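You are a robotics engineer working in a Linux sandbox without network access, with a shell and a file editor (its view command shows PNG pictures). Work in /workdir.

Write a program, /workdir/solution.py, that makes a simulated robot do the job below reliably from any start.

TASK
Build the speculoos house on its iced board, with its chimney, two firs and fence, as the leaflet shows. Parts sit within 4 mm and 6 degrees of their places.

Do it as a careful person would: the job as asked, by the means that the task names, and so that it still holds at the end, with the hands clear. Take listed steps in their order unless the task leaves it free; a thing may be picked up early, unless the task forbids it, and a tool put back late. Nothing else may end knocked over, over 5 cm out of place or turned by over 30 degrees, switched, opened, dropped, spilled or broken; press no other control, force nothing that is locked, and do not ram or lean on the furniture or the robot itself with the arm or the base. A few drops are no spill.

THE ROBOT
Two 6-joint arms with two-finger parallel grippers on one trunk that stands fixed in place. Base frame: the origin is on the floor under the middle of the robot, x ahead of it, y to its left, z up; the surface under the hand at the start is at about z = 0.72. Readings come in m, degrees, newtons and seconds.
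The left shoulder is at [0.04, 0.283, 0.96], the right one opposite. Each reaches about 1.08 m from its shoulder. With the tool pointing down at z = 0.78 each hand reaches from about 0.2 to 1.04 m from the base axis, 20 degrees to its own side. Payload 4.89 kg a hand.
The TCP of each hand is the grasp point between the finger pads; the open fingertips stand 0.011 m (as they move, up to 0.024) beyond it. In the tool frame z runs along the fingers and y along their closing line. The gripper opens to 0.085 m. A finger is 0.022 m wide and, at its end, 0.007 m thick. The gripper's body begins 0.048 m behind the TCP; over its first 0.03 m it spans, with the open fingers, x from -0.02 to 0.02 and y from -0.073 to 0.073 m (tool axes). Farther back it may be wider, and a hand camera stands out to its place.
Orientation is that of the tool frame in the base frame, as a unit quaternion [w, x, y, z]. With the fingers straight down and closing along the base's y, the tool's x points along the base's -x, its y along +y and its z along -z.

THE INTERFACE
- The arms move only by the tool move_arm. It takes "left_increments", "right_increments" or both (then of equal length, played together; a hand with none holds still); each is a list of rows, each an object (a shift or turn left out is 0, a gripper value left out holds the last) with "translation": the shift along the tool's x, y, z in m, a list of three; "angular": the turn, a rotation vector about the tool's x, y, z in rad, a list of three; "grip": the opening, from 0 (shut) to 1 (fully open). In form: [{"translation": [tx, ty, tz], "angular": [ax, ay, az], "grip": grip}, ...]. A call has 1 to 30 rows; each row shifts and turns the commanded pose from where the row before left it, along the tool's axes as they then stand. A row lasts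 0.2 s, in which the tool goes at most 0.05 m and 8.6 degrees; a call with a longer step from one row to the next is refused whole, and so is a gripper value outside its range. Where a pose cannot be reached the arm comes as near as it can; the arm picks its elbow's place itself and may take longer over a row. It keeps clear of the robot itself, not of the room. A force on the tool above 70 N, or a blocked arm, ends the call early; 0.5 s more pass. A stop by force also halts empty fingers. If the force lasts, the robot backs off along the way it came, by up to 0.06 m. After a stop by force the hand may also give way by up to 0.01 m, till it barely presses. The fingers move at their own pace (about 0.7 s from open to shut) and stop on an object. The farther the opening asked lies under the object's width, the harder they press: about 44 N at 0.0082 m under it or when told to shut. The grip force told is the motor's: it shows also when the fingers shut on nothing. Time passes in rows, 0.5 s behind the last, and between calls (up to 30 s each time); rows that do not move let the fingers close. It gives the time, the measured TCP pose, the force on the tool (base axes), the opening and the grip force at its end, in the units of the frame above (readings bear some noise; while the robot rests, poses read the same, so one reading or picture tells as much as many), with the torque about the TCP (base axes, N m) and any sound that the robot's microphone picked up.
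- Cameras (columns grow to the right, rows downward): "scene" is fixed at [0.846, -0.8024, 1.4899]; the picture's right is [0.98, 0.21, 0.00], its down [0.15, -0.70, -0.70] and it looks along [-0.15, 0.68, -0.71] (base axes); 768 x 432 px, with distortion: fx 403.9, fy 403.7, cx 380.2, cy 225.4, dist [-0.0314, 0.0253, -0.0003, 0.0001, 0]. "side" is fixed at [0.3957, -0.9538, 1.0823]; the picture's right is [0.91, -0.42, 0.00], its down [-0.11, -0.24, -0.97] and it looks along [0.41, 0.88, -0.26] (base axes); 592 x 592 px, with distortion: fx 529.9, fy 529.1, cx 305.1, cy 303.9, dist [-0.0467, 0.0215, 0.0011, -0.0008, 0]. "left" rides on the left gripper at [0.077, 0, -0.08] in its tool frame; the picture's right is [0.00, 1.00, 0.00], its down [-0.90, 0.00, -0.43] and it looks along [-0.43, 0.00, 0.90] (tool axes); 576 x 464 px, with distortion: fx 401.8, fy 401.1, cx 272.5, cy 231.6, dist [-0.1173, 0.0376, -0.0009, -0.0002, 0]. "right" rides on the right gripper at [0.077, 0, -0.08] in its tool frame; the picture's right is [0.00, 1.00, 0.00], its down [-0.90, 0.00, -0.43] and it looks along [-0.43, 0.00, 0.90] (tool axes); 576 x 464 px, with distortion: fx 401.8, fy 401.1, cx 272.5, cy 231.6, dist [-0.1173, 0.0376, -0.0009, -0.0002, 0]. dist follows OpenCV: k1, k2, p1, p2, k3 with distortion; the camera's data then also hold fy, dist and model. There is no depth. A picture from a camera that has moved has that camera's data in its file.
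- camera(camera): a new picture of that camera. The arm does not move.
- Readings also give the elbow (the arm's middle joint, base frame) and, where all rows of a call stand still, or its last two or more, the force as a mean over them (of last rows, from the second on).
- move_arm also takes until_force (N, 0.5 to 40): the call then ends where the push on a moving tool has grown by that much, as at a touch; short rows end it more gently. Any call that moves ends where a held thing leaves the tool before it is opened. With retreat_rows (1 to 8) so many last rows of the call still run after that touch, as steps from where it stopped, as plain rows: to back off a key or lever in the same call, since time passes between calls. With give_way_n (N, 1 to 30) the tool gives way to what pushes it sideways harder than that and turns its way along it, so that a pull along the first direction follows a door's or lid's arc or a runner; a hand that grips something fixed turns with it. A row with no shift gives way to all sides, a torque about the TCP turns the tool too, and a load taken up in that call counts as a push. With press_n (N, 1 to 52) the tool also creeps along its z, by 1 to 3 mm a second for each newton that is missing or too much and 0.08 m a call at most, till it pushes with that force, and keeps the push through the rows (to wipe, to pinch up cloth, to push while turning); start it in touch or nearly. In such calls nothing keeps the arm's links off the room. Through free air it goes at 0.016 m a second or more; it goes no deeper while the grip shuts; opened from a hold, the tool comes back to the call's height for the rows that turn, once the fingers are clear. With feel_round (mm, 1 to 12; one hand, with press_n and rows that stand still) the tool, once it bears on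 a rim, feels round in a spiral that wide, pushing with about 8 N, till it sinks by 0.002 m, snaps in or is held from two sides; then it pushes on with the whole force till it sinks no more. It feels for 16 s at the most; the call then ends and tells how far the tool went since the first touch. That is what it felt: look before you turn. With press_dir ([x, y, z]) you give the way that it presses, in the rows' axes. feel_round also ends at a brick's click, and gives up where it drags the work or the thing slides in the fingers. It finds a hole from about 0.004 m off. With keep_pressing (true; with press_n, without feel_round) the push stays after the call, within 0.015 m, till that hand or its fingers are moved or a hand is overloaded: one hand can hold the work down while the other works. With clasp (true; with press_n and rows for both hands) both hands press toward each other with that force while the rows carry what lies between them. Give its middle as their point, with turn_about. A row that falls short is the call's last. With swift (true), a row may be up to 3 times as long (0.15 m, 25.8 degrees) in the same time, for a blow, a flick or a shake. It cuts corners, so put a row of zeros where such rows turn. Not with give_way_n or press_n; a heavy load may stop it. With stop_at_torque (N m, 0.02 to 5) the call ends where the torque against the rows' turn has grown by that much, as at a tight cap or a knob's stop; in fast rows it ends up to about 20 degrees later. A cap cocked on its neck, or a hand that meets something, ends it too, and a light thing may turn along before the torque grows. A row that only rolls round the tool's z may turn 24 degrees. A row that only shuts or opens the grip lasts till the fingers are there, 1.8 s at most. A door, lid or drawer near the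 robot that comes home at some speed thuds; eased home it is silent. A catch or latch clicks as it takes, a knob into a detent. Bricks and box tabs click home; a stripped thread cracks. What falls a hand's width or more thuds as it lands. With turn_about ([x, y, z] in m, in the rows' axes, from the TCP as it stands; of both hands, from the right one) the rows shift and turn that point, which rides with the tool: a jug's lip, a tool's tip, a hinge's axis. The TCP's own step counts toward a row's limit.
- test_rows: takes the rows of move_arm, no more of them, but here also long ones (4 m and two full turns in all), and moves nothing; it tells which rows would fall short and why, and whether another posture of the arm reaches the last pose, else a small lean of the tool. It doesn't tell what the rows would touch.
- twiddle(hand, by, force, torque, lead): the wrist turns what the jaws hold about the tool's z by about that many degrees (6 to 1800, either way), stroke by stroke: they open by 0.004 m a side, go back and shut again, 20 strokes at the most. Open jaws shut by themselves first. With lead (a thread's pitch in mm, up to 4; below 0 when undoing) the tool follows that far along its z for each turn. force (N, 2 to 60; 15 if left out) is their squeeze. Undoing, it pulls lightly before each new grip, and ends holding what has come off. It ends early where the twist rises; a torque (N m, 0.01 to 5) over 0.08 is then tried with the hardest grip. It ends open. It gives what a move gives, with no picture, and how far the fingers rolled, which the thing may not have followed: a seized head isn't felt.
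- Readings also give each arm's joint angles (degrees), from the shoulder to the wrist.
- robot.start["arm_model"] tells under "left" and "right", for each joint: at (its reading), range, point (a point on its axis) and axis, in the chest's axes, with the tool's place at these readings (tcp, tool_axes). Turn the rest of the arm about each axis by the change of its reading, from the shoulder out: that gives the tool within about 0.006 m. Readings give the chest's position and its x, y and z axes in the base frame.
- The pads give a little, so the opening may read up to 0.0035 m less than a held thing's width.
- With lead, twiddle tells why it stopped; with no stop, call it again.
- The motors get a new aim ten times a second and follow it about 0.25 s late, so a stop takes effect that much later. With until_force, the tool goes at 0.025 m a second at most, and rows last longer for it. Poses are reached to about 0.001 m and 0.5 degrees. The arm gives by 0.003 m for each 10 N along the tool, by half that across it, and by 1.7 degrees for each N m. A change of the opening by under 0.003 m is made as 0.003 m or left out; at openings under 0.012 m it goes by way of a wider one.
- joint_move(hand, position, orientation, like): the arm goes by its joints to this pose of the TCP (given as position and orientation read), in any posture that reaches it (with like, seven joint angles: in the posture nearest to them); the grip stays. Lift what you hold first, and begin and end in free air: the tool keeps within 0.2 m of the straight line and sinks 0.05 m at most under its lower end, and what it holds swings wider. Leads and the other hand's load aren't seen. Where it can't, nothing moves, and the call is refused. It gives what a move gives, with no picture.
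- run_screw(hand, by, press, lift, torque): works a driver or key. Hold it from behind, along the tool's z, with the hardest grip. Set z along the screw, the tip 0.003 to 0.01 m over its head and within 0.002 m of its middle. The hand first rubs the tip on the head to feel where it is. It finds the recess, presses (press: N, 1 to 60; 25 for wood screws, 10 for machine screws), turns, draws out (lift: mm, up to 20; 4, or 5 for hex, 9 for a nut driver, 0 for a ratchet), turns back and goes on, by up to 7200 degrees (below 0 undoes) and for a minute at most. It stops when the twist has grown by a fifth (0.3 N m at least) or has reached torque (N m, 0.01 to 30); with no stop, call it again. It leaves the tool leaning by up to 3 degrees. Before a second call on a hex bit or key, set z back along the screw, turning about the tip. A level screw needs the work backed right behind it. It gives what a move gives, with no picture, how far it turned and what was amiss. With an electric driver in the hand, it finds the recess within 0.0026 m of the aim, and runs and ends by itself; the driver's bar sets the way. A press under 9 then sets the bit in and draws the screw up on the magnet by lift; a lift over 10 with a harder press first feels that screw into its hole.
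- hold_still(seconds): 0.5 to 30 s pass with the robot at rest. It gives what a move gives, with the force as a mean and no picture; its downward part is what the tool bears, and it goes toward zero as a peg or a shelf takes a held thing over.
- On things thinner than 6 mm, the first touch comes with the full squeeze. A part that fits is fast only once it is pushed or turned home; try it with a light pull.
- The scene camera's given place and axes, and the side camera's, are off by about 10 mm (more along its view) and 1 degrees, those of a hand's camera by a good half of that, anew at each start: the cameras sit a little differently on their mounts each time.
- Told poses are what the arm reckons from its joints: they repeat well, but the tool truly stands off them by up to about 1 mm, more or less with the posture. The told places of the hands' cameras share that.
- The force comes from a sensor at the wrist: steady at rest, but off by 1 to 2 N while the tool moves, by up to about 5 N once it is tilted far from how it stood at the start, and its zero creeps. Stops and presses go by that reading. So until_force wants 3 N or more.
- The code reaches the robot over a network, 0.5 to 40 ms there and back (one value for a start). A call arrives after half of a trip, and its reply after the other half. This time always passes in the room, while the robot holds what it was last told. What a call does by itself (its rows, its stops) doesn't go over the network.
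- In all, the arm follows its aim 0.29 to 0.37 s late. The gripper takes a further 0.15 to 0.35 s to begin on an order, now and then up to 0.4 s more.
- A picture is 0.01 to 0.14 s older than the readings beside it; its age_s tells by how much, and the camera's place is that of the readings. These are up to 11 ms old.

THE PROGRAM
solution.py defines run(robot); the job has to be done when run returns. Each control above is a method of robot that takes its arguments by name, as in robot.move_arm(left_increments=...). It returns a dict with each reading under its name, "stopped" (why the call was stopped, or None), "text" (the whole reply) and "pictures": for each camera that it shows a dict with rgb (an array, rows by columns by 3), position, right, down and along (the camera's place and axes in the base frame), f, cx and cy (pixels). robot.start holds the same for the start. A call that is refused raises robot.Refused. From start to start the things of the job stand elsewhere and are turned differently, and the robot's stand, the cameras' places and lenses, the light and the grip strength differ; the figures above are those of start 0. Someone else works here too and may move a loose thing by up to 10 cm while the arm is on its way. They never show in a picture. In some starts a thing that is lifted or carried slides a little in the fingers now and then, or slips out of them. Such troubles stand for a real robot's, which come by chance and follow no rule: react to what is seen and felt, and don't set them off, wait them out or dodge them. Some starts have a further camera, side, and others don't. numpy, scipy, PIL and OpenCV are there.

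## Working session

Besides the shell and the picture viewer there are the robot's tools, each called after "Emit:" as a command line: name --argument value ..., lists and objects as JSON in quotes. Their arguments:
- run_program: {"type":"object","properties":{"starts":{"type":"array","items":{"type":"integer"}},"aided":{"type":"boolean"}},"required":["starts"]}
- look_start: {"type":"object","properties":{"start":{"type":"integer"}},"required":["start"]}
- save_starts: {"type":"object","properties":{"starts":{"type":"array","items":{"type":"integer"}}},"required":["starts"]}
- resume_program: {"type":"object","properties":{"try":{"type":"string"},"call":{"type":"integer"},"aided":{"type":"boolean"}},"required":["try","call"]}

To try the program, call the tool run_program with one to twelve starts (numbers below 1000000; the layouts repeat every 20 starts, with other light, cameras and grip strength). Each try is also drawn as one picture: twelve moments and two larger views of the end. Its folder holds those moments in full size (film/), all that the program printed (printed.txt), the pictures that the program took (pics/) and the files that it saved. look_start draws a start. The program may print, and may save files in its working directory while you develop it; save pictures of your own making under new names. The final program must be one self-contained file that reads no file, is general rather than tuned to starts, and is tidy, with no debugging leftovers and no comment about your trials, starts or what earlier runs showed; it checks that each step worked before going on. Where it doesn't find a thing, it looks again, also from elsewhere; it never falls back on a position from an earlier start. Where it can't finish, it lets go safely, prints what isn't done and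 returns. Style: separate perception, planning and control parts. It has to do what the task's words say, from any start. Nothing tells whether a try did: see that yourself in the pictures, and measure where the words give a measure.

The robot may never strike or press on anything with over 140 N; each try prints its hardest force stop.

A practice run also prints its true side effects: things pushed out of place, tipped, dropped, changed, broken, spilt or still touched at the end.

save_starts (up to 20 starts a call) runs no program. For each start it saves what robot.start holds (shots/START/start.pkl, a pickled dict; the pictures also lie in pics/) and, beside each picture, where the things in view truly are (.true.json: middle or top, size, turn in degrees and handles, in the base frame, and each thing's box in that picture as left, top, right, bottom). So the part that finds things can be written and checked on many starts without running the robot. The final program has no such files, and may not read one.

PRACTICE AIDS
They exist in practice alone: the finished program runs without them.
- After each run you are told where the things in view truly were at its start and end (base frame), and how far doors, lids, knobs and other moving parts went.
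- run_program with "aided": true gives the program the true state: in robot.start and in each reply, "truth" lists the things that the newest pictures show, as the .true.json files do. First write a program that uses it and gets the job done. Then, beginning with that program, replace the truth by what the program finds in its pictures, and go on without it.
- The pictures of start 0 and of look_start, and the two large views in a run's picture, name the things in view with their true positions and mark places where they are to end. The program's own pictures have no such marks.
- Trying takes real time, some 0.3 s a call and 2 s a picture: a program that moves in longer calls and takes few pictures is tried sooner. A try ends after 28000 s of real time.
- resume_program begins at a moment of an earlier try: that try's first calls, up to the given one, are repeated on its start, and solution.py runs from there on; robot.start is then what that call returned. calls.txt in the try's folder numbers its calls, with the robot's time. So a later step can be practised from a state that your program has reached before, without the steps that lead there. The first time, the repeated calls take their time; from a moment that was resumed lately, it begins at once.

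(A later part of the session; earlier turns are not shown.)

```bash
cd /workdir && cat src/60_plan.py
```

```text
Grasp = namedtuple("Grasp", "tool width cost")
Transfer = namedtuple("Transfer", "hand part grasp seat target cost onward", defaults=[None])

# Where the middle of the pads may lie on the faces of an upright part (x, z).
GRIP_SPOTS = {
    "door gable": [(0, 100), (15, 92), (-15, 92), (25, 85), (-25, 85)],
    "side wall": [(x, 58) for x in range(-42, 43, 14)],
    "forked fir": [(0, 56)],
    "pointed fir": [(side * x, z) for side in (-1, 1) for x in (17.5, 19.5, 22) for z in (46, 52)],
    "fence": [(x, z) for x in range(-27, 28, 9) for z in (29.5, 32.5)],
    "roof": [(0, 22), (0, 24)],
    "chimney": [(0, 32), (-7, 32), (7, 32)],
}
# Where a part that lies flat can be pinched by its rim: the middle (x, z), the closing axis and the width.
RIM_SPOTS = {
    "door gable": [(x, 39.85, "z", 79.7) for x in (-53, 53)],
    "side wall": [(x, 38.5, "z", 77) for x in (-50, -23, 0, 23, 50)],
    "forked fir": [(0, 0.5, "x", 31), (0, 15.8, "x", 64), (0, 41, "x", 51.2)],
    "fence": [(0, 14, "x", 72), (-18, 20, "z", 40), (18, 20, "z", 40)],
    "roof": [],
    "chimney": [(0, z, "x", 36) for z in (8, 22, 36)],
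}
GRIP_SPOTS["window gable"] = GRIP_SPOTS["door gable"]
RIM_SPOTS["window gable"], RIM_SPOTS["pointed fir"] = RIM_SPOTS["door gable"], RIM_SPOTS["forked fir"]
STANDOFF = 45.0
SWAY = [(2, 0), (0, 0.6), (-2, 0), (0, -0.6)]
TIGHT, ROOMY = 1.8 * MM, 22 * MM


def other(hand):
    return HANDS[1 - HANDS.index(hand)]


def approach_opening(width):
    return round(min(width + (11 if width < 10 else 16), FULL_OPENING))


def release_opening(width):
    return round(min(width + 8, FULL_OPENING))


def backed(tool, distance=STANDOFF):
    """A pose of the tool, drawn back along its fingers (mm)."""
    return tool @ mm(z=-distance)


def between_pads(hold, grasp):
    """A part's pose in the tool's frame, once the pads have squared and centred it."""
    hold = swung(hold, np.array([0, 0, PAD_DEPTH * MM]), np.cross((hold @ grasp.tool)[:3, 1], (0, 1, 0)))
    return shift((0, -(hold @ grasp.tool)[1, 3], 0)) @ hold


def way_in(kind, seat, start):
    """A part's poses on the way down from a height (m) above a seat to just under it.

    Where a plate's foot meets its guides it sways, and so slips between them instead of catching on one.
    """
    height, entry, poses = start / MM, ENTRY_HEIGHTS.get(kind, -np.inf), []
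    for sway in itertools.cycle(SWAY):
        is_entering = entry - 5.5 < height < entry + 7
        height -= 0.35 if is_entering else 1.3
        poses.append(raised(seat @ mm(*sway) if is_entering else seat, height * MM))
        if height < -2.5:
            return poses


def face_grasp(kind, x, z, lean, side):
    """The grasp by two opposite faces at a spot, in a list that is empty if the fingers do not fit there."""
    shape = SHAPES[kind]
    tool = mm(KNOB_X * (kind == "roof")) @ turn("z", side) @ mm(x, 0, z) @ turn("y", lean + 180) @ mm(z=-PAD_DEPTH)
    width = {"roof": KNOB_WIDTH, "chimney": 36 if side % 180 else 22}.get(kind, PLATE)
    pad = np.array([(across, 0, along) for across in range(-10, 11, 2) for along in range(-13, 24, 2)]) * MM
    area = 4 * np.sum(shape.distances(apply(tool, pad)) < 0)
    fits = area > 180 and shape.distance(apply(tool, hand_shape(release_opening(width)).hull_points())) > TIGHT
    return [Grasp(tool, width, 5000 / area + 0.3 * abs(x) + side % 180 / 6)] if fits else []


@lru_cache(maxsize=None)
def grasps(kind):
    """The ways to hold a part so that it can be built in: from above, with the fingers upright or leaning."""
    sides = (0, 90, 180, 270) if kind in BLOCKS else (0, 180)
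    return [grasp._replace(cost=grasp.cost + abs(lean))
            for (x, z), lean, side in itertools.product(GRIP_SPOTS[kind], range(-50, 51, 10), sides)
            for grasp in face_grasp(kind, x, z, lean, side)]


@lru_cache(maxsize=None)
def rescue_grasps(kind):
    """The ways to pick up a part that has fallen: by its faces from any side, or by its rim."""
    prism, found = SHAPES[kind].prisms[0], []
    for point, outward in zip(*along_outline(prism.outline, 20 * MM)) if kind != "roof" else ():
        for slant, side in itertools.product((-30, 0, 30), (0, 180)):
            lean = np.degrees(np.arctan2(*outward)) + slant
            x, z = point / MM - 15 * np.array([np.sin(np.radians(lean)), np.cos(np.radians(lean))])
            found += face_grasp(kind, x, z, lean, side)
    for (x, z, axis, width), side, roll, lean in itertools.product(RIM_SPOTS[kind], (0, 180), (0, 180), (0, -25, 25)):
        spot = turn("z", side) @ mm(x, prism.half / MM - 1, z) @ turn("x", -90) @ turn("z", roll + 90 * (axis == "x"))
        tool = backed(spot @ turn("y", lean), finger_reach(width)) @ mm(x=0.29 * lean)
        if SHAPES[kind].distance(apply(tool, hand_shape(release_opening(width)).hull_points())) > TIGHT:
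            found.append(Grasp(tool, width, 25 + abs(lean)))
    return found


def hands_apart(giving, taking):
    """Whether two hands have room at one part, as one comes in open and the other then backs off."""
    def gap(still, moving, opening, distances):
        points = hand_shape(opening).hull_points(0.01)
        return min(hand_shape(round(still.width)).distance(apply(inverse(still.tool) @ backed(moving.tool, d), points))
                   for d in distances)
    return (gap(giving, taking, approach_opening(taking.width), (0, 22, 45)) > 7 * MM
            and gap(taking, giving, release_opening(giving.width), (0, 25, 50, 80)) > 7 * MM)


class Planner:
    """Chooses grasps, viewpoints and ways that the arms reach and that keep clear of the scene."""

    def __init__(self, scene, arms):
        self.scene, self.arms = scene, arms

    # Room and reach

    def balls(self, hand, tool):
        return self.arms[hand].layout(self.arms[hand].joints(tool))[1]

    def arm_is_clear(self, hand, tool):
        balls = self.balls(hand, tool)
        return all(t.shape.distance(apply(inverse(t.pose), balls[:, :3]), 0.08) > balls[:, 3].max() + 0.01
                   for t in self.scene.besides() if t.kind in ("leaflet", "cloth", "hand"))

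    def is_roomy(self, hand, tool, opening):
        room = self.scene.clearance([(hand_shape(opening), tool)], 0.03, None, 0.01)
        return room > ROOMY and self.arm_is_clear(hand, tool)

    def free_height(self, part, pose):
        """How far a part has to rise from a pose to be free of what surrounds it there."""
        for height in np.arange(0.01, 0.16, 0.004):
            if self.scene.clearance([(part.shape, raised(pose, height))], 0.01, part) > 5.5 * MM:
                return height
        return 0.16

    def strain(self, hand, tool, rise):
        """What it costs to work at a pose, to back off from it and to rise from it; infinite if out of reach."""
        arm = self.arms[hand]
        if tool[2, 2] > -0.4 or not all(arm.reaches(pose) for pose in (tool, backed(tool), raised(tool, rise))):
            return np.inf
        elbow, roll = np.degrees(arm.joints(raised(tool, rise))[[2, 5]])
        return 1.5 * max(0, 35 - elbow) + 0.03 * abs(roll)

    def hand_fits(self, hand, part, tool, width, opening, rise, margin=TIGHT):
        """Whether the hand has room at a pose, as it backs off open, and as it rises shut."""
        bodies = [(hand_shape(opening), backed(tool, d)) for d in (0, STANDOFF / 2, STANDOFF)]
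        bodies += [(hand_shape(round(width)), raised(tool, h)) for h in np.arange(rise, 0.005, -0.015)]
        return all(self.scene.clearance([b], 0.005, part) > margin for b in bodies) and self.arm_is_clear(hand, tool)

    def within_reach(self, hand, tool, pivot):
        """The pose, tipped about a point toward the arm's base as far as it takes to reach it; or None."""
        arm = self.arms[hand]
        axis = unit(np.cross(pivot - arm.base, UP))
        for angle in np.radians(np.arange(0, 46, 3)):
            tipped = swung(tool, pivot, axis * angle)
            if arm.reaches(tipped, spare=6):
                return tipped
        return None

    # Viewpoints and ways

    def viewpoint(self, hand, target, distance, yaw=0, pitch=0, sideways=0):
        """A pose from which the hand's camera shows a point above its fingers; or None."""
        attitude = turn("z", yaw) @ turn("y", pitch) @ turn("x", sideways) @ POINTING_DOWN
        camera = attitude @ CAMERA_MOUNT
        tool = shift(target - apply(camera, unit(np.array([0, -0.08, 1])) * distance)) @ attitude
        tool = self.within_reach(hand, tool, np.array(target))
        return tool if tool is not None and self.is_roomy(hand, tool, FULL_OPENING) else None

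    def side_views(self, hand, part, tool, opening):
        """Poses beside and behind a grasp, at most one a side; first the one that shows the most of the part."""
        points, options = apply(part.pose, contours(part.kind).points[::3]), {}
        for aside, back in itertools.product((-75, 75), (80, 120, 160)):
            pose = self.within_reach(hand, tool @ mm(0, aside, -back), part.centre)
            if pose is not None and self.is_roomy(hand, pose, opening):
                eye, hidden = (pose @ CAMERA_MOUNT)[:3, 3], np.zeros(len(points), bool)
                for thing in self.scene.besides(part):
                    hidden |= thing.shape.hides(apply(inverse(thing.pose), eye), apply(inverse(thing.pose), points), 0)
                options.setdefault(aside, []).append((hidden.mean() + back / 200, pose))
        best = [min(side, key=lambda option: option[0]) for side in options.values()]
        return [pose for _, pose in sorted(best, key=lambda option: option[0])]

    def route(self, hand, start, end, opening, part=None, hold=None):
        """A way up from one pose, across, and down to another, as three lists of poses; or None.

        A part that is carried has the pose hold in the tool's frame.
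        """
        def room(tool):
            bodies = [(hand_shape(opening), tool)] + ([(part.shape, tool @ hold)] if part else [])
            return self.scene.clearance(bodies, 1.1 * ROOMY, part, 0.01)

        def climb(foot, drift):
            rungs, least = [foot], room(foot)
            for height in np.arange(0.025, 0.3, 0.025):
                rung = shift((UP + drift) * height) @ foot
                rung = self.within_reach(hand, rung, rung[:3, 3])
                if rung is None or min(room(pose) for pose in line(rungs[-1], rung, 0.013)) < min(least - MM, 4 * MM):
                    break
                rungs.append(rung)
            return rungs

        def ladder(foot):
            rungs = climb(foot, 0)
            if room(rungs[-1]) > ROOMY:
                return rungs
            return max((climb(foot, 0.6 * turn("z", angle)[:3, 0]) for angle in range(0, 360, 45)),
                       key=lambda slanted: (room(slanted[-1]), len(slanted)))

        ups, downs = ladder(start), ladder(end)
        for level in np.arange(max(start[2, 3], end[2, 3]), 1.35, 0.025):
            up, down = ([rung for rung in rungs if rung[2, 3] < level + 0.013] for rungs in (ups, downs))
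            across = self.arms[hand].sweep(up[-1], down[-1])
            if all(room(pose) > ROOMY and self.arm_is_clear(hand, pose) for pose in [up[-1]] + across):
                return up[1:], across, down[-2::-1]
            if len(up) == len(ups) and len(down) == len(downs):
                break
        return None

    # Transfers

    def carries(self, hand, part, grasp, start, end):
        return self.route(hand, start @ grasp.tool, end @ grasp.tool, round(grasp.width), part, inverse(grasp.tool))

    def transfer(self, parts, targets):
        """The easiest way for one hand to bring one of the parts to one of the targets; or None.

        A target is a seat (or None) and a pose.
        """
        rises = [self.free_height(parts[0], pose) for _, pose in targets]
        options = []
        for part in parts:
            lift = self.free_height(part, part.pose)
            for hand, grasp in itertools.product(HANDS, grasps(part.kind)):
                crossing = 40 * max(0, part.centre[1] * (1 if hand == "right" else -1))
                taking = grasp.cost + crossing + self.strain(hand, part.pose @ grasp.tool, lift)
                for (seat, pose), rise in zip(targets, rises) if taking < np.inf else ():
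                    cost = taking + self.strain(hand, pose @ grasp.tool, rise) - 20 * pose[0, 3]
                    if cost < np.inf:
                        options.append((Transfer(hand, part, grasp, seat, pose, cost), lift, rise))
        blocked = set()
        for option, lift, rise in sorted(options, key=lambda entry: entry[0].cost):
            hand, part, grasp, _, target, *_ = option
            for pose, opening, height in ((part.pose, approach_opening, lift), (target, release_opening, rise)):
                tool = pose @ grasp.tool
                key = hand, tool.tobytes()
                if key in blocked or not self.hand_fits(hand, part, tool, grasp.width, opening(grasp.width), height):
                    blocked.add(key)
                    break
            else:
                if self.carries(hand, part, grasp, raised(part.pose, lift), raised(target, rise)):
                    return option
        return None

    def stands(self, hand, part, choices, targets, opening, count):
        """The easiest few of the grasps and targets at which a hand has room, each as a transfer."""
        options = []
        for seat, pose in targets:
            rise = self.free_height(part, pose)
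            for grasp in choices:
                tool = pose @ grasp.tool
                cost = grasp.cost + self.strain(hand, tool, rise) + 0.5 * tilt(tool @ POINTING_DOWN)
                if cost < np.inf:
                    options.append((Transfer(hand, part, grasp, seat, pose, cost), tool, rise))
        fitting = (option for option, tool, rise in sorted(options, key=lambda entry: entry[0].cost)
                   if self.hand_fits(hand, part, tool, option.grasp.width, opening(option.grasp.width), rise))
        return list(itertools.islice(fitting, count))

    def meeting(self, giving, taking):
        """A pose of a part in mid-air at which both hands can hold it, each from its own side; or None."""
        tools = {move.hand: move.grasp.tool for move in (giving, taking)}
        left, right = (tools[hand][:3, 2] for hand in HANDS)
        if not -0.7 < left @ right < 0.4 or not hands_apart(giving.grasp, taking.grasp):
            return None
        up, across = -unit(left + right), unit(right - left)
        level = frame(np.array([np.cross(across, up), across, up])) @ shift(-giving.part.shape.middle)
        for z, x, pitch, roll in itertools.product((0.93, 1.02), (0.5, 0.6), (0, -25), (0, -20, 20)):
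            pose = shift((x, 0, z)) @ turn("y", pitch) @ turn("x", roll) @ level
            if all(self.arms[hand].reaches(backed(pose @ tool, d), 8) for hand, tool in tools.items() for d in (0, 90)):
                first, second = (self.balls(hand, pose @ tool) for hand, tool in tools.items())
                bodies = [(giving.part.shape, pose)] + [(hand_shape(FULL_OPENING), pose @ t) for t in tools.values()]
                if (np.linalg.norm(first[:, None, :3] - second[:, :3], axis=2).min() > 0.17
                        and self.scene.clearance(bodies, 0.05, giving.part, 0.01) > 0.04):
                    return pose
        return None

    def handover(self, part, targets):
        """A transfer into mid-air, with one onward from there by the other hand; or None."""
        pairs = []
        for hand in HANDS:
            giving = self.stands(hand, part, rescue_grasps(part.kind), [(None, part.pose)], approach_opening, 14)
            taking = self.stands(other(hand), part, grasps(part.kind), targets, release_opening, 60 * bool(giving))
            pairs += itertools.product(giving, taking)
        lifted_out, hemmed_in = raised(part.pose, self.free_height(part, part.pose)), set()
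        for giving, taking in sorted(pairs, key=lambda pair: pair[0].cost + pair[1].cost):
            pose = None if {id(giving), id(taking)} & hemmed_in else self.meeting(giving, taking)
            if pose is None:
                continue
            above = raised(taking.target, self.free_height(part, taking.target))
            if not self.carries(giving.hand, part, giving.grasp, lifted_out, pose):
                hemmed_in.add(id(giving))
            elif not self.carries(taking.hand, part, taking.grasp, pose, above):
                hemmed_in.add(id(taking))
            else:
                return giving._replace(target=pose, onward=taking)
        return None

    def stopovers(self, part):
        """Targets at which a part can be stood to be taken anew: in its rack, or else on the bare table."""
        if part.kind not in BLOCKS:
            return [(None, pose) for slot in self.scene.vacant_slots(part) for pose in seatings(part.kind, slot)]
        poses = [shift((*spot, self.scene.table)) @ turn("z", yaw)
                 for spot in self.scene.bare_spots[:12:3] for yaw in range(0, 360, 45)]
        return [(None, pose) for pose in poses if self.scene.clearance([(part.shape, raised(pose, 0.02))], 0.03, part)
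                > 0.019]

    def by_stopover(self, part, targets):
        """A transfer to a stopover from which one of the targets can be reached; or None."""
        pose = part.pose
        for stopover in self.stopovers(part):
            part.pose = stopover[1]
            onward = self.transfer([part], targets)
            part.pose = pose
            there = onward and self.transfer([part], [stopover])
            if there:
                return there
        return None

    def next_move(self, kind):
        """How to go on with a kind of part; None if there is no way.

        A part that lies on the board goes first. While there is a choice of parts, the hardest seat goes first.
        """
        scene = self.scene
        parts = [t for t in scene.loose(kind) if scene.base_under(t.centre) is scene.board] or scene.loose(kind)
        seats = [[(seat, scene.board.pose @ seat) for seat in seatings(kind, place)] for place in scene.open_seats(kind)]
        direct = [move for targets in seats if parts for move in [self.transfer(parts, targets)] if move]
        if direct:
            return max(direct, key=lambda move: move.cost)
        for part in parts:
            move = (self.by_stopover(part, sum(seats, [])) or self.handover(part, sum(seats, []))
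                    or self.handover(part, self.stopovers(part)[:8]))
            if move:
                return move
        return None
```

```bash
cd /workdir && cat src/70_control.py src/80_job.py
```

```text
# ======================================================================================================================
# Control
# ======================================================================================================================

class Setback(Exception):
    """A step did not go as planned."""


class Stuck(Exception):
    """A step failed in a way that another try will not mend."""


# What a hand carries: the part, the grasp, the part's pose in the tool's frame, and the pose it was taken from.
Load = namedtuple("Load", "part grasp hold origin")


class Hand:
    """Moves one hand, works its fingers and takes its pictures."""

    def __init__(self, robot, name):
        self.robot, self.name, self.reading, self.camera, self.load = robot, name, robot.start, Camera(), None

    @property
    def pose(self):
        w, x, y, z = self.reading[f"{self.name}_orientation"]
        return frame(Rotation.from_quat([x, y, z, w]).as_matrix(), self.reading[f"{self.name}_position"])

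    @property
    def opening(self):
        return self.reading[f"{self.name}_gripper_width"] / MM

    @property
    def squeeze(self):
        return self.reading[f"{self.name}_gripper_force"]

    @property
    def is_holding(self):
        return self.load is not None and self.squeeze > 1.5 and self.opening > self.load.grasp.width - 5

    def note(self, reading):
        """Takes in a reading, and with it where the carried part now is."""
        self.reading = reading
        if self.load:
            self.load.part.pose = self.pose @ self.load.hold

    def look(self):
        self.rest()
        picture = self.robot.camera(camera=self.name)["pictures"][self.name]
        return View(picture, self.camera, self.pose, self.opening)

    def send(self, rows, **options):
        """Plays rows, and gives the reason if they were cut short."""
        for first in range(0, len(rows), 30):
            try:
                self.note(self.robot.move_arm(**{f"{self.name}_increments": rows[first:first + 30]}, **options))
            except self.robot.Refused as refusal:
                raise Setback(f"a move was refused: {refusal}") from refusal
            if self.reading["stopped"]:
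                return self.reading["stopped"]
        return None

    def rest(self):
        """Waits until the arm stands still."""
        for _ in range(8):
            before = self.pose
            self.note(self.robot.hold_still(seconds=0.5))
            distance, angle = apart(before, self.pose)
            if distance < 0.3 * MM and angle < 0.15:
                break

    def follow(self, poses, **options):
        """Goes through poses and comes to rest. Gives the reason if it was stopped on the way."""
        if not poses:
            return None
        steps = [untwist(inverse(a) @ b) for a, b in zip([self.pose] + poses, poses)]
        stopped = self.send([{"translation": s[:3].tolist(), "angular": s[3:].tolist()} for s in steps], **options)
        distance, angle = apart(self.pose, poses[-1])
        if stopped or distance > 1.2 * MM or angle > 0.6:
            self.rest()
        if self.load and not self.is_holding:
            raise Setback(f"the {self.load.part.kind} slipped out of the fingers")
        return stopped

    def go(self, corners, stride):
        """Goes straight from pose to pose through free air."""
        stopped = self.follow([pose for a, b in zip([self.pose] + corners, corners) for pose in line(a, b, stride)])
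        if stopped:
            raise Setback(f"the {self.name} hand was stopped: {stopped}")
        if corners and apart(self.pose, corners[-1])[0] > 15 * MM:
            raise Setback(f"the {self.name} hand fell short of its aim")

    def align(self, pose, point):
        """Goes to a pose, and corrects until a point of the tool's frame is where it should be."""
        for _ in range(4):
            self.go([pose], 0.015)
            if np.linalg.norm(apply(self.pose, point) - apply(pose, point)) < 0.7 * MM:
                break

    def feel_toward(self, pose, stride=2.5 * MM, touch=5.0):
        """Goes slowly toward a pose until it touches something. Gives the distance that is left."""
        self.follow(line(self.pose, pose, stride), until_force=touch)
        return apart(self.pose, pose)[0]

    def set_opening(self, opening):
        self.send([{"grip": float(np.clip(opening / FULL_OPENING, 0, 1))}])

    def grip(self, width):
        """Closes on a part of a width (mm), as gently as will hold it. Tells whether it holds something.

        The fingers may close with their full force when asked for less than 6 mm, so wider openings are tried first.
        """
        for opening in [6.02] * 6 + [4.8, 3.4] if width == PLATE else (width - 3.5, width - 5.5):
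            self.set_opening(width + 2.2)
            self.set_opening(opening)
            if self.squeeze > 3.5:
                break
        return self.squeeze > 2.5 and abs(self.opening - width) < 4

    def let_go(self, distance=STANDOFF):
        """Lets the part settle between barely open fingers, then opens them and backs off (mm)."""
        width, self.load = self.load.grasp.width, None
        self.set_opening(width + 3)
        self.rest()
        self.set_opening(release_opening(width))
        self.go([backed(self.pose, distance)], 0.01)


# ======================================================================================================================
# The job
# ======================================================================================================================

PARKED = {hand: shift((0.42, side * 0.5, 1.12)) @ POINTING_DOWN for hand, side in (("left", 1), ("right", -1))}
OVERVIEWS = {"left": [(0.70, 0.16), (0.86, 0.14), (0.52, 0.10)], "right": [(0.70, -0.26), (0.86, -0.32), (0.52, -0.30)]}
CALIBRATION_ATTITUDES = [(-90, 0, 0), (-45, 22, -18), (0, -12, 0), (0, 32, 0), (45, 22, 18), (90, 0, 0)]
SEARCH_ATTITUDES = [(-50, 18, -14), (0, 0, 0), (50, 18, 14)]
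# A part that touches this near above its seat is between its guides, and settles there when it is let go.
CAUGHT_WITHIN = {"side wall": 14 * MM, "pointed fir": 14 * MM, "roof": 10 * MM, "chimney": 10 * MM}
CAUGHT_IN_GROOVE = 19 * MM
NUDGES = [(0, 0), (1.2, 0), (-1.2, 0), (0, 1.2), (0, -1.2)]
LIGHT_TOUCH = 4.5
ATTEMPTS = 12


class Builder:
    """Surveys the table, and then takes, carries, sets and checks one part after the other."""

    def __init__(self, robot):
        chest = np.array(robot.start["chest position"])
        self.hands = {name: Hand(robot, name) for name in HANDS}
        self.scene = Scene()
        self.planner = Planner(self.scene, {name: Arm(robot.start["arm_model"][name], chest) for name in HANDS})
        self.hand = self.hands["left"]

    # Getting about

    def switch_to(self, name):
        """Makes one hand the working hand, and the other an obstacle to it."""
        self.hand, idle = self.hands[name], self.hands[other(name)]
        self.scene.idle_hand = Thing("hand", idle.pose, hand_shape(round(idle.opening)))

    def travel(self, end):
        """Brings the working hand, with whatever it carries, over the scene to a pose."""
        hand, load = self.hand, self.hand.load
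        way = self.planner.route(hand.name, hand.pose, end, round(hand.opening), load and load.part, load and load.hold)
        if way is None:
            raise Setback("there is no clear way")
        for leg, stride in zip(way, (0.026, 0.03, 0.026) if load else (0.03, 0.049, 0.026)):
            hand.go(leg, stride)

    def park(self, name):
        self.switch_to(name)
        if apart(self.hand.pose, PARKED[name])[0] > 0.03:
            self.travel(PARKED[name])

    def use(self, name):
        """Goes on with one hand, after the other has made room."""
        self.park(other(name))
        self.switch_to(name)

    def view_of(self, target, distance, attitude=(0, 0, 0)):
        """A view of a point, in a list that is empty if the working hand cannot get there."""
        for farther in (0, 0.05, 0.1):
            tool = self.planner.viewpoint(self.hand.name, np.array(target), distance + farther, *attitude)
            if tool is not None:
                with suppress(Setback):
                    self.travel(tool)
                    return [self.hand.look()]
        return []

    def look_around(self, target, distance):
        self.hand.set_opening(FULL_OPENING)
        return [view for attitude in SEARCH_ATTITUDES for view in self.view_of(target, distance, attitude)]

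    # Survey

    def overview(self, name, number):
        self.use(name)
        return self.view_of((*OVERVIEWS[name][number], self.scene.table), 0.52, (0, 16, 0))

    def survey(self):
        """Finds everything, and learns on the board how the cameras sit."""
        scene = self.scene
        unknown = Thing("unknown", shift(UP * scene.table), Shape([block((300, 1300), (-800, 800), (0, 135))]))
        scene.things.append(unknown)
        for hand in self.hands.values():
            hand.go([raised(hand.pose, max(0.0, 1.06 - hand.pose[2, 3]))], 0.04)
        views = []
        for number in range(3):
            views += self.overview("left", number) + self.overview("right", number)
            scene.board = scene.seek("board", views, missed=unknown)
            if scene.board:
                break
        else:
            raise Stuck("the board was not found")
        for name in reversed(HANDS):
            views += self.calibrate(name) + self.overview(name, 1)
        scene.things = [scene.board]
        if scene.take_stock(views):
            views += self.overview("left", 2) + self.overview("right", 2)
        for spot in itertools.product((0.5, 0.7, 0.9), (-0.45, -0.2, 0.2)):
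            if set(scene.take_stock(views)) <= {"leaflet"}:
                break
            self.use("left" if spot[1] > 0 else "right")
            views += self.look_around((*spot, scene.table), 0.36)
        scene.map_table(views)

    def calibrate(self, name):
        """Shows the board to a camera from all sides, to learn how it sits on its mount. Gives the views."""
        self.use(name)
        for _ in range(2):
            views = [view for attitude in CALIBRATION_ATTITUDES
                     for view in self.view_of(self.scene.board.pose[:3, 3], 0.31, attitude)]
            if views and self.scene.calibrate(views):
                return views
        raise Stuck(f"the {name} camera could not be calibrated")

    # Keeping track

    def find_again(self, thing):
        """Looks for a thing around its last place, ever more widely and with either hand. Gives the views, or None."""
        spot = (*thing.centre[:2], self.scene.table)
        for name, distance in itertools.product((self.hand.name, other(self.hand.name)), (0.32, 0.5)):
            self.use(name)
            views = self.look_around(spot, distance)
            if views and self.scene.relocate(thing, views, 0.45 * distance):
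                return views
        return None

    def inspect(self):
        """Looks over the board and all that stands on it, and updates what is out of place."""
        board = self.scene.board
        views = self.look_around(raised(board.pose, 0.03)[:3, 3], 0.33)
        result = self.scene.measure(board, views, 5 * MM)
        if result.is_convincing:
            self.scene.put(board, result.pose)
        else:
            views = self.find_again(board) or []
        for part in self.scene.review(views):
            self.find_again(part)

    def miss(self, part):
        """Looks for a part that is not where it was, and gives up the present attempt."""
        if not self.hands[other(self.hand.name)].load:
            self.find_again(part)
        raise Setback(f"the {part.kind} was not where it had been")

    def update(self, part, views, slack):
        """Measures a part again."""
        result = self.scene.measure(part, views, slack)
        if not result.is_convincing:
            self.miss(part)
        self.scene.put(part, result.pose)

    def views_beside(self, part, tool, count):
        """Views of a part from the sides of a grasp."""
        views = []
        for pose in self.planner.side_views(self.hand.name, part, tool, round(self.hand.opening))[:count]:
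            with suppress(Setback):
                self.travel(pose)
                views.append(self.hand.look())
        return views

    # One part

    def take(self, part, grasp):
        """Measures a part from the side and from straight ahead, and grips it."""
        scene, hand, opening = self.scene, self.hand, approach_opening(grasp.width)
        hand.set_opening(opening)
        views = self.views_beside(part, part.pose @ grasp.tool, 1 if tilt(part.pose) < 2 else 2)
        if scene.base_under(part.centre) is scene.board:
            scene.measure_board(views)
        if views:
            self.update(part, views, 8 * MM)
        self.travel(backed(part.pose @ grasp.tool))
        view = hand.look()
        if views and not scene.is_still_there(part, view):
            self.miss(part)
        self.update(part, views + [view], 3 * MM)
        if scene.check_seat(part):
            raise Setback(f"the {part.kind} sits in its place after all")
        tool = part.pose @ grasp.tool
        if not self.planner.hand_fits(hand.name, part, tool, grasp.width, opening, 0, -0.5 * MM):
            raise Setback(f"the fingers have no room at the {part.kind}")
        hand.align(backed(tool), np.array([0, 0, 0.02]))
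        if hand.feel_toward(tool) > 3 * MM or not hand.grip(grasp.width):
            hand.set_opening(opening)
            hand.go([backed(tool)], 0.01)
            raise Setback(f"the fingers did not get hold of the {part.kind}")
        hand.load = Load(part, grasp, between_pads(inverse(hand.pose) @ part.pose, grasp), part.pose)

    def lift(self):
        """Raises the held part out of what surrounds it."""
        hand, part = self.hand, self.hand.load.part
        if hand.feel_toward(raised(hand.pose, self.planner.free_height(part, part.pose)), 5 * MM, 14) > 5 * MM:
            hand.let_go()
            raise Setback(f"the {part.kind} did not come free")

    def hand_over(self, move):
        """Offers the held part in mid-air, where the other hand takes it."""
        giver = self.hand
        self.travel(move.target @ inverse(giver.load.hold))
        giver.rest()
        self.switch_to(move.onward.hand)
        self.take(move.part, move.onward.grasp)
        giver.let_go(80)
        self.use(move.onward.hand)

    def hover(self, move):
        """Brings the held part over its target, measuring the board on the way. Gives the tool's pose at the target."""
        scene, hand, part = self.scene, self.hand, move.part

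        def tool():
            target = move.target if move.seat is None else scene.board.pose @ move.seat @ mm(-1.0 * (part.kind == "roof"))
            return target @ inverse(hand.load.hold)

        def measured():
            view = hand.look()
            if move.seat is not None and scene.measure_board([view]) is False:
                raise Setback("the board was not where it had been")
            return view
        rise = self.planner.free_height(part, tool() @ hand.load.hold)
        top = next((h for h in (0.05, 0.03, 0.01) if self.planner.arms[hand.name].reaches(raised(tool(), rise + h))), 0)
        self.travel(raised(tool(), rise + top))
        measured()
        low = rise + min(top, 0.008)
        if hand.feel_toward(raised(tool(), low), 5 * MM, 6) > 4 * MM:
            raise Setback(f"the {part.kind} touched something above its place")
        view = measured()
        held = scene.measure_held(part, view)
        if held.is_convincing:
            hand.load = hand.load._replace(hold=inverse(hand.pose) @ held.pose)
        hand.align(raised(tool(), low), hand.load.hold[:3, 3])
        return tool()

    def lower(self, tool):
        """Lowers the held part with a light touch until it is in place. Where it stops short, tries a little aside."""
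        hand, kind, hold = self.hand, self.hand.load.part.kind, self.hand.load.hold
        for count, nudge in enumerate(NUDGES):
            if count:
                hand.go([raised(hand.pose, 6 * MM)], 0.006)
            way = way_in(kind, tool @ hold @ mm(*nudge), hand.pose[2, 3] - tool[2, 3])
            hand.follow([pose @ inverse(hold) for pose in way], until_force=LIGHT_TOUCH)
            if hand.pose[2, 3] - tool[2, 3] < CAUGHT_WITHIN.get(kind, CAUGHT_IN_GROOVE):
                return
        raise Setback(f"the {kind} did not go in")

    def set_down(self, move):
        """Sets the held part at its target, lets go and checks how it stands."""
        scene, part = self.scene, move.part
        tool = self.hover(move)
        self.lower(tool)
        pose = tool @ self.hand.load.hold
        self.hand.let_go()
        part.pose = pose
        views = [self.hand.look()] + self.views_beside(part, tool, 1)
        scene.measure_board(views)
        result = scene.measure(part, views, 8 * MM)
        if result.is_convincing:
            scene.put(part, result.pose)
        elif not self.find_again(part):
            raise Setback(f"the {part.kind} was not seen after it was set down")
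        if move.seat is not None and not scene.check_seat(part):
            raise Setback(f"the {part.kind} does not sit right")

    def attempt(self, kind):
        """One try at bringing a part to one of its seats, or nearer to them."""
        self.scene.idle_hand = None
        move = self.planner.next_move(kind)
        if move is None:
            if not [part for part in self.scene.loose(kind) if self.find_again(part)]:
                raise Stuck(f"the {kind} was not found")
            raise Setback(f"no hand can bring the {kind} to its place")
        self.use(move.hand)
        self.take(move.part, move.grasp)
        self.lift()
        if move.onward:
            self.hand_over(move)
        self.set_down(move.onward or move)

    # When something has gone wrong

    def put_back(self):
        """Returns the held part to where it was taken from, or stands it elsewhere, to be taken anew."""
        scene, hand = self.scene, self.hand
        part, grasp, hold, origin = hand.load
        hand.feel_toward(raised(hand.pose, self.planner.free_height(part, part.pose) + 10 * MM), 5 * MM, 14)
        places = self.planner.stopovers(part)
        if origin[2, 3] < scene.table + 0.1:
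            places.insert(len(places) if scene.base_under(origin[:3, 3]) is scene.board else 0, (None, origin))
        for _, pose in places:
            tool, rise = pose @ inverse(hold), self.planner.free_height(part, pose) + 15 * MM
            if self.planner.strain(hand.name, tool, rise) < np.inf and self.planner.hand_fits(
                    hand.name, part, tool, grasp.width, release_opening(grasp.width), rise, 0):
                self.travel(raised(tool, rise))
                hand.feel_toward(raised(tool, -6 * MM), 1.5 * MM)
                hand.let_go()
                part.pose = pose
                return
        raise Stuck(f"the {part.kind} cannot be set down")

    def recover(self):
        """Frees both hands, finds what has fallen, and looks over the house if that may have been disturbed."""
        for hand in [hand for hand in self.hands.values() if hand.load]:
            part = hand.load.part
            self.use(hand.name)
            hand.rest()
            with suppress(Setback):
                if hand.is_holding:
                    self.put_back()
            if hand.is_holding:
                raise Stuck(f"the {part.kind} cannot be set down")
            if hand.load:
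                hand.load, part.pose = None, raised(part.pose, self.scene.table - part.centre[2])
                views = self.find_again(part)
                if views is None:
                    raise Stuck(f"the {part.kind} fell and was not found")
                self.scene.review(views)
            self.inspect()

    def let_go_safely(self):
        """Lowers whatever is still held until it rests on something, lets go and takes the hands away."""
        for name, hand in self.hands.items():
            with suppress(Setback):
                if hand.is_holding:
                    hand.feel_toward(raised(hand.pose, self.scene.table - hand.pose[2, 3]))
                    hand.let_go()
            hand.load = None
            with suppress(Setback):
                self.park(name)

    # The whole house

    def unfinished(self):
        """The kinds of part that still have open seats, in the order of the leaflet."""
        return [kind for kind in PARTS if not self.scene.board or self.scene.open_seats(kind)]

    def build(self):
        self.survey()
        attempts = Counter()
        while self.unfinished():
            kind = self.unfinished()[0]
            attempts[kind] += 1
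            if attempts[kind] > ATTEMPTS:
                raise Stuck(f"the {kind} could not be built in")
            try:
                self.attempt(kind)
                if not self.unfinished():
                    self.inspect()
            except Setback:
                self.recover()


def run(robot):
    builder = Builder(robot)
    try:
        builder.build()
    except (Setback, Stuck) as trouble:
        print(f"Stopped, because {trouble}. Not built in: {', '.join(builder.unfinished()) or 'nothing'}.")
    builder.let_go_safely()
```

```bash
cd /workdir && cat t18.py; cat lg.py; cat dev/99_dev.py; cat t16.py | head -40
```

```text
# board fit at hover: as is, and with a displaced belief
from t16 import *
rng=np.random.default_rng(0)
for s in sys.argv[1:]:
    r=Run('013_start'+s); out=[]; moved=[]
    for i,e in enumerate(r.log):
        if not e['held'] or not r.log[i-1]['held']: continue
        kind,hold=e['held']; sc=scene_at(r,i)
        part=min((t for t in sc.things if t.kind==kind and t.seat is None),key=lambda t:apart(t.pose,r.log[i-1]['tool']@hold)[0]); part.pose=e['tool']@hold
        v=r.view(i); res=sc.measure(sc.board,[v],6e-3); d=apart(res.pose,sc.board.pose)
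        if res.share<.75 or res.count<60 or d[0]>.003: out.append('%d %s %d/%d %.1f'%(i,kind[:6],res.count,res.expected,d[0]*1e3))
        if i%3==0:
            a=rng.uniform(0,6.3); sc.put(sc.board,shift(np.array([np.cos(a),np.sin(a),0])*rng.uniform(.015,.08))@sc.board.pose)
            res=sc.measure(sc.board,[v],6e-3); moved.append('%d/%d'%(res.count,res.expected))
    print(s,out,'\n   moved',' '.join(moved),flush=True)
from dbg import *
import os
class Run:
    def __init__(s,n):
        s.dir=sorted(glob.glob(f'/workdir/runs/{n}*' if isinstance(n,str) else f'/workdir/runs/{n:03d}_*'))[0]
        s.log=pickle.load(open(s.dir+'/log.pkl','rb'))
        s.files=[f for f in sorted(glob.glob(s.dir+'/pics/*.png'),key=lambda f:int(os.path.basename(f).split('_')[0])) if not os.path.basename(f).startswith('000_')]
        s.cams={}
    def view(s,i,final=False):
        e=s.log[i]; cam=Camera(); cam.cast=e['cast']; cam.mount=e['mount']
        if final:
            last=[x for x in s.log if x['hand']==e['hand']][-1]
            cam=s.cams.setdefault(e['hand'],cam); cam.mount=last['mount']; cam.cast=last['cast']
        T=e['told']; pic=dict(rgb=np.array(Image.open(s.files[i]).convert('RGB')),right=T[:3,0],down=T[:3,1],along=T[:3,2],position=T[:3,3],f=e['focal'][0],fy=e['focal'][1],cx=e['centre'][0],cy=e['centre'][1],dist=e['dist'])
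        v=View(pic,cam,e['tool'],e['opening']); v.number=i; return v
    def things(s,i):
        W=[]
        for k,p,seat in s.log[i]['things']:
            t=Thing(k,p); t.seat=seat; W.append(t)
        return W
    def held(s,i):
        h=s.log[i]['held']; return h and Thing(h[0],s.log[i]['tool']@h[1])
    def truth(s,i): return [Thing(NAMES[t['name']],tpose(t)) for t in s.log[i]['truth'] or [] if t['name'] in NAMES]
def tile(ims,cols,name):
    h,w=ims[0].shape[:2]; ims=list(ims)+[np.zeros_like(ims[0])]*(-len(ims)%cols)
    Image.fromarray(np.vstack([np.hstack(ims[i:i+cols]) for i in range(0,len(ims),cols)])).save('/workdir/v/'+name+'.png')
if __name__=='__main__':
    import sys
    r=Run(sys.argv[1]); ids=[int(a) for a in sys.argv[2:]]
    ims=[]
    for i in ids:
        im=np.clip(r.view(i).rgb,0,255).astype(np.uint8).copy(); cv2.putText(im,str(i),(5,20),0,.7,(255,0,255),2); ims.append(im)
    tile(ims,min(3,len(ims)),'a')


# ---- development logging (not part of the final program)
import pickle as _pk, time as _time, traceback as _tb
_LOG = []; _B = [None]; _R = [None]; _QUIET = [0]
def _p(p): return '%s y%.1f t%s' % (np.round(p[:3, 3] * 1e3, 1), heading(p), np.degrees(np.arcsin(p[2, :2])).round(1))
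def _d(a, b):
    s = untwist(inverse(a) @ b); return '%s %s' % (np.round(s[:3] * 1e3, 1), np.degrees(s[3:]).round(1))
def _say(*a): print('%6.1f' % _R[0].get('time_s', 0), *a)
_look = Hand.look
def _look2(self):
    v = _look(self); b = _B[0]; idle = b.hands[other(self.name)]
    _LOG.append(dict(hand=self.name, tool=self.pose, opening=self.opening, told=v.told, focal=v.focal, centre=v.centre, dist=v.distortion, mount=self.camera.mount, cast=self.camera.cast,
        things=[(t.kind, t.pose, t.seat) for t in b.scene.things if t.kind in SHAPES], held=self.load and (self.load.part.kind, self.load.hold), table=b.scene.table, truth=_R[0].get('truth'), idle=(idle.pose, idle.opening), time=_R[0].get('time_s')))
    v.number = len(_LOG) - 1
    return v
Hand.look = _look2
_NM={'iced cake board':'board','door gable':'door gable','window gable':'window gable','biscuit side wall':'side wall','biscuit fence':'fence','biscuit roof half':'roof','forked fir half':'forked fir','pointed fir half':'pointed fir','biscuit chimney':'chimney','biscuit wall rack':'wall rack','biscuit roof rack':'roof rack'}
def _err(kind, pose):
    ts = [t for t in _R[0].get('truth') or [] if _NM.get(t['name']) == kind]
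    if not ts or kind not in PARTS: return ''
    c = apply(pose, SHAPES[kind].middle); t = min(ts, key=lambda t: np.linalg.norm(c - t['centre']))
    return 'err %s tilt %.0f/%.0f yaw %.0f' % (np.round((c - t['centre']) * 1e3), tilt(pose), t['tilt'], (heading(pose) - t['yaw'] + 90) % 180 - 90)
def _n(views): return [getattr(v, 'number', -1) for v in views]
_H = [None]
def _held(o):
    b = _B[0]; h = b and next((h for h in b.hands.values() if h.load), None)
    if not h: _H[0] = None; return
    if not o.get('truth') or 'left_position' not in o or o[h.name + '_gripper_force'] < 1.5: return
    w, x, y, z = o[h.name + '_orientation']; T = frame(Rotation.from_quat([x, y, z, w]).as_matrix(), o[h.name + '_position'])
    P = T @ h.load.hold; c = apply(P, h.load.part.shape.middle)
    ts = [t for t in o['truth'] if _NM.get(t['name']) == h.load.part.kind]
    if not ts: return
    t = min(ts, key=lambda t: np.linalg.norm(c - t['centre']))
    d = (np.array(t['centre']) - c) @ T[:3, :3] * 1e3; e = np.r_[d, t['tilt'] - tilt(P)]
    if _H[0] is None or np.abs(e - _H[0]).max() > 2.2:
        _say('   TRUE in hand', h.load.part.kind, np.round(e, 1)); _H[0] = e
class _Spy:
    def __init__(s, r): s.r = r; s.start = r.start; s.Refused = r.Refused; _R[0] = dict(r.start)
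    def __getattr__(s, n):
        f = getattr(s.r, n)
        def g(**k):
            o = f(**k); _R[0].update(o)
            for l in o.get('text', '').split('\n'):
                if 'heard' in l: _say('   !!', l)
            _held(o)
            if o.get('stopped') and 'as much as was asked' not in o['stopped']: _say('   stop', o['stopped'][:300])
            if 'short' in o.get('text', '') and n == 'move_arm' and not o.get('stopped'): _say('   short', [l[:250] for l in o['text'].split('\n') if 'short' in l][:1])
            return o
        return g
def _wrap(cls, name, before=None, after=None):
    f = getattr(cls, name)
    def g(self, *a, **k):
        if before: before(self, *a, **k)
        r = f(self, *a, **k)
        if after: after(self, r, *a, **k)
        return r
    setattr(cls, name, g)
def _quiet(cls, name):
    f = getattr(cls, name)
    def g(self, *a, **k):
        _QUIET[0] += 1
        try: return f(self, *a, **k)
        finally: _QUIET[0] -= 1
    setattr(cls, name, g)
_quiet(Scene, 'relocate'); _quiet(Scene, 'take_stock')
_wrap(Builder, '__init__', lambda s, *a: _B.__setitem__(0, s))
_wrap(Scene, 'measure', None, lambda s, r, t, v, *a: _QUIET[0] or _say('   measure', t.kind, _n(v), _d(t.pose, r.pose), '%d/%d' % r[1:], _err(t.kind, r.pose)))
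_wrap(Scene, 'measure_held', None, lambda s, r, t, v: _say('   held', t.kind, v.number, _d(t.pose, r.pose), '%d/%d' % r[1:]))
_wrap(Scene, 'relocate', None, lambda s, r, t, v, *a: _say('NOTE', 'found' if r else 'unfound', '#', t.kind, _n(v), _p(t.pose), 'seated' if t.seat is not None else '', _err(t.kind, t.pose)))
_wrap(Scene, 'review', None, lambda s, r, v: _say('   review', _n(v), 'missed', [t.kind for t in r], 'seated', len(s.seated())))
_wrap(Builder, 'take', lambda s, p, g: _say('TAKE', p.kind, s.hand.name, _p(p.pose), 'spot', np.round(apply(g.tool, np.array([0, 0, .012])) * 1e3), 'lean %.0f' % np.degrees(np.arccos(-g.tool[2, 2])), 'w%.0f' % g.width))
_wrap(Builder, 'survey', None, lambda s, r: [_say(t.kind, _p(t.pose)) for t in s.scene.things])
_wrap(Hand, 'grip', lambda s, w: _G.clear(), lambda s, r, w: _say('   tries', *_G, 'grip', r, '%.1f mm %.1f N' % (s.opening, s.squeeze)))
_F0 = [0]
_wrap(Hand, 'feel_toward', lambda s, *a, **k: _F0.__setitem__(0, s.force), lambda s, r, p, *a, **k: r > .0015 and _say('   touch', 'off', np.round((s.pose - p)[:3, 3] * 1e3, 1), 'dF', np.round(s.force - _F0[0], 1), 'sq %.1f' % s.squeeze))
_T = [None]
_wrap(Builder, 'lower', lambda s, t: _T.__setitem__(0, t))
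_wrap(Hand, 'follow', None, lambda s, r, p, **k: k.get('until_force') == LIGHT_TOUCH and _say('   felt', 'off', np.round((s.pose - _T[0])[:3, 3] * 1e3 + (0, 0, 3), 1), 'stopped' if r else 'free', 'sq %.1f' % s.squeeze))
_wrap(Scene, 'is_still_there', None, lambda s, r, t, v: _say('   there', r, '%.2f' % fit([t], [v], s.besides(t), NEARBY, 3 * MM).share))
_G = []
_wrap(Hand, 'set_opening', None, lambda s, r, w: w < 6.5 and _G.append('%.1f' % s.squeeze))
Hand.force = property(lambda s: np.array(s.reading[s.name + '_contact_force']))
_wrap(Hand, 'go', None, lambda s, r, c, *a: c and apart(s.pose, c[-1])[0] > .004 and _say('   MISSED pose by', _d(c[-1], s.pose)))
_wrap(Builder, 'put_back', lambda s, *a: _say('PUT BACK'))
_wrap(Builder, 'hand_over', lambda s, m: _say('NOTE handover #', _p(m.target)))
_wrap(Builder, 'inspect', lambda s: _say('INSPECT'))
_wrap(Builder, 'set_down', None, lambda s, *a: _say('PLACED'))
Stuck.__init__ = lambda s, *a: (_say('SETBACK STUCK', *a), Exception.__init__(s, *a))[1]
Setback.__init__ = lambda s, *a: (_say('SETBACK Setback', *a), Exception.__init__(s, *a))[1]
_run = run
def run(robot):
    np.set_printoptions(suppress=True, linewidth=200)
    import io, contextlib
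    out = io.StringIO(); t = _time.process_time()
    with contextlib.redirect_stdout(out):
        try: _run(_Spy(robot))
        except BaseException: print(_tb.format_exc())
    text = out.getvalue(); open('trace.txt', 'w').write(text); _pk.dump(_LOG, open('log.pkl', 'wb'))
    keep = [l[:150] for l in text.split('\n') if l and not l[:6].strip().replace('.', '').isdigit()]
    print('\n'.join(keep[-5:])); print('cpu %.0f s, robot %.0f s, %d pictures' % (_time.process_time() - t, _R[0]['time_s'], len(_LOG)))
# measure_held against truth
from lg import *
import sys,time
np.set_printoptions(suppress=True,linewidth=200,precision=1)
def scene_at(r,i):
    sc=Scene(); sc.things=r.things(i); sc.board=sc.loose('board')[0]; return sc
if __name__=='__main__':
  for s in sys.argv[1:]:
    r=Run('013_start'+s); prev=None; n=0; bad=0; weak=0
    for i,e in enumerate(r.log):
        if not e['held']: prev=None; continue
        kind,hold=e['held']; sc=scene_at(r,i)
        if prev is None:
            H0=hold; idx=min((k for k,t in enumerate(sc.things) if t.kind==kind),key=lambda k:apart(sc.things[k].pose,e['tool']@hold)[0])
        part=sc.things[idx]; part.pose=e['tool']@H0
        ts=[t for t in e['truth'] or [] if NAMES.get(t['name'])==kind]
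        if not ts: continue
        t=min(ts,key=lambda t:np.linalg.norm(part.centre-t['centre'])); d=(np.array(t['centre'])-part.centre)*1e3
        if prev is None: d0=d; t0=t['tilt']-tilt(part.pose)
        prev=1
        v=r.view(i); res=sc.measure_held(part,v); m=(apply(res.pose,part.shape.middle)-part.centre)*1e3
        n+=1; true=d-d0; weak+=not res.is_convincing
        if abs(true[2])>2 or np.abs(m).max()>1.2 or not res.is_convincing:
            print(s,i,kind,'true',true,'tilt %.0f'%(t['tilt']-tilt(part.pose)-t0),'meas',m,'rot %.1f'%apart(res.pose,part.pose)[1],res.count,res.expected,flush=True)
    print(s,'held pictures',n,'weak',weak)
```

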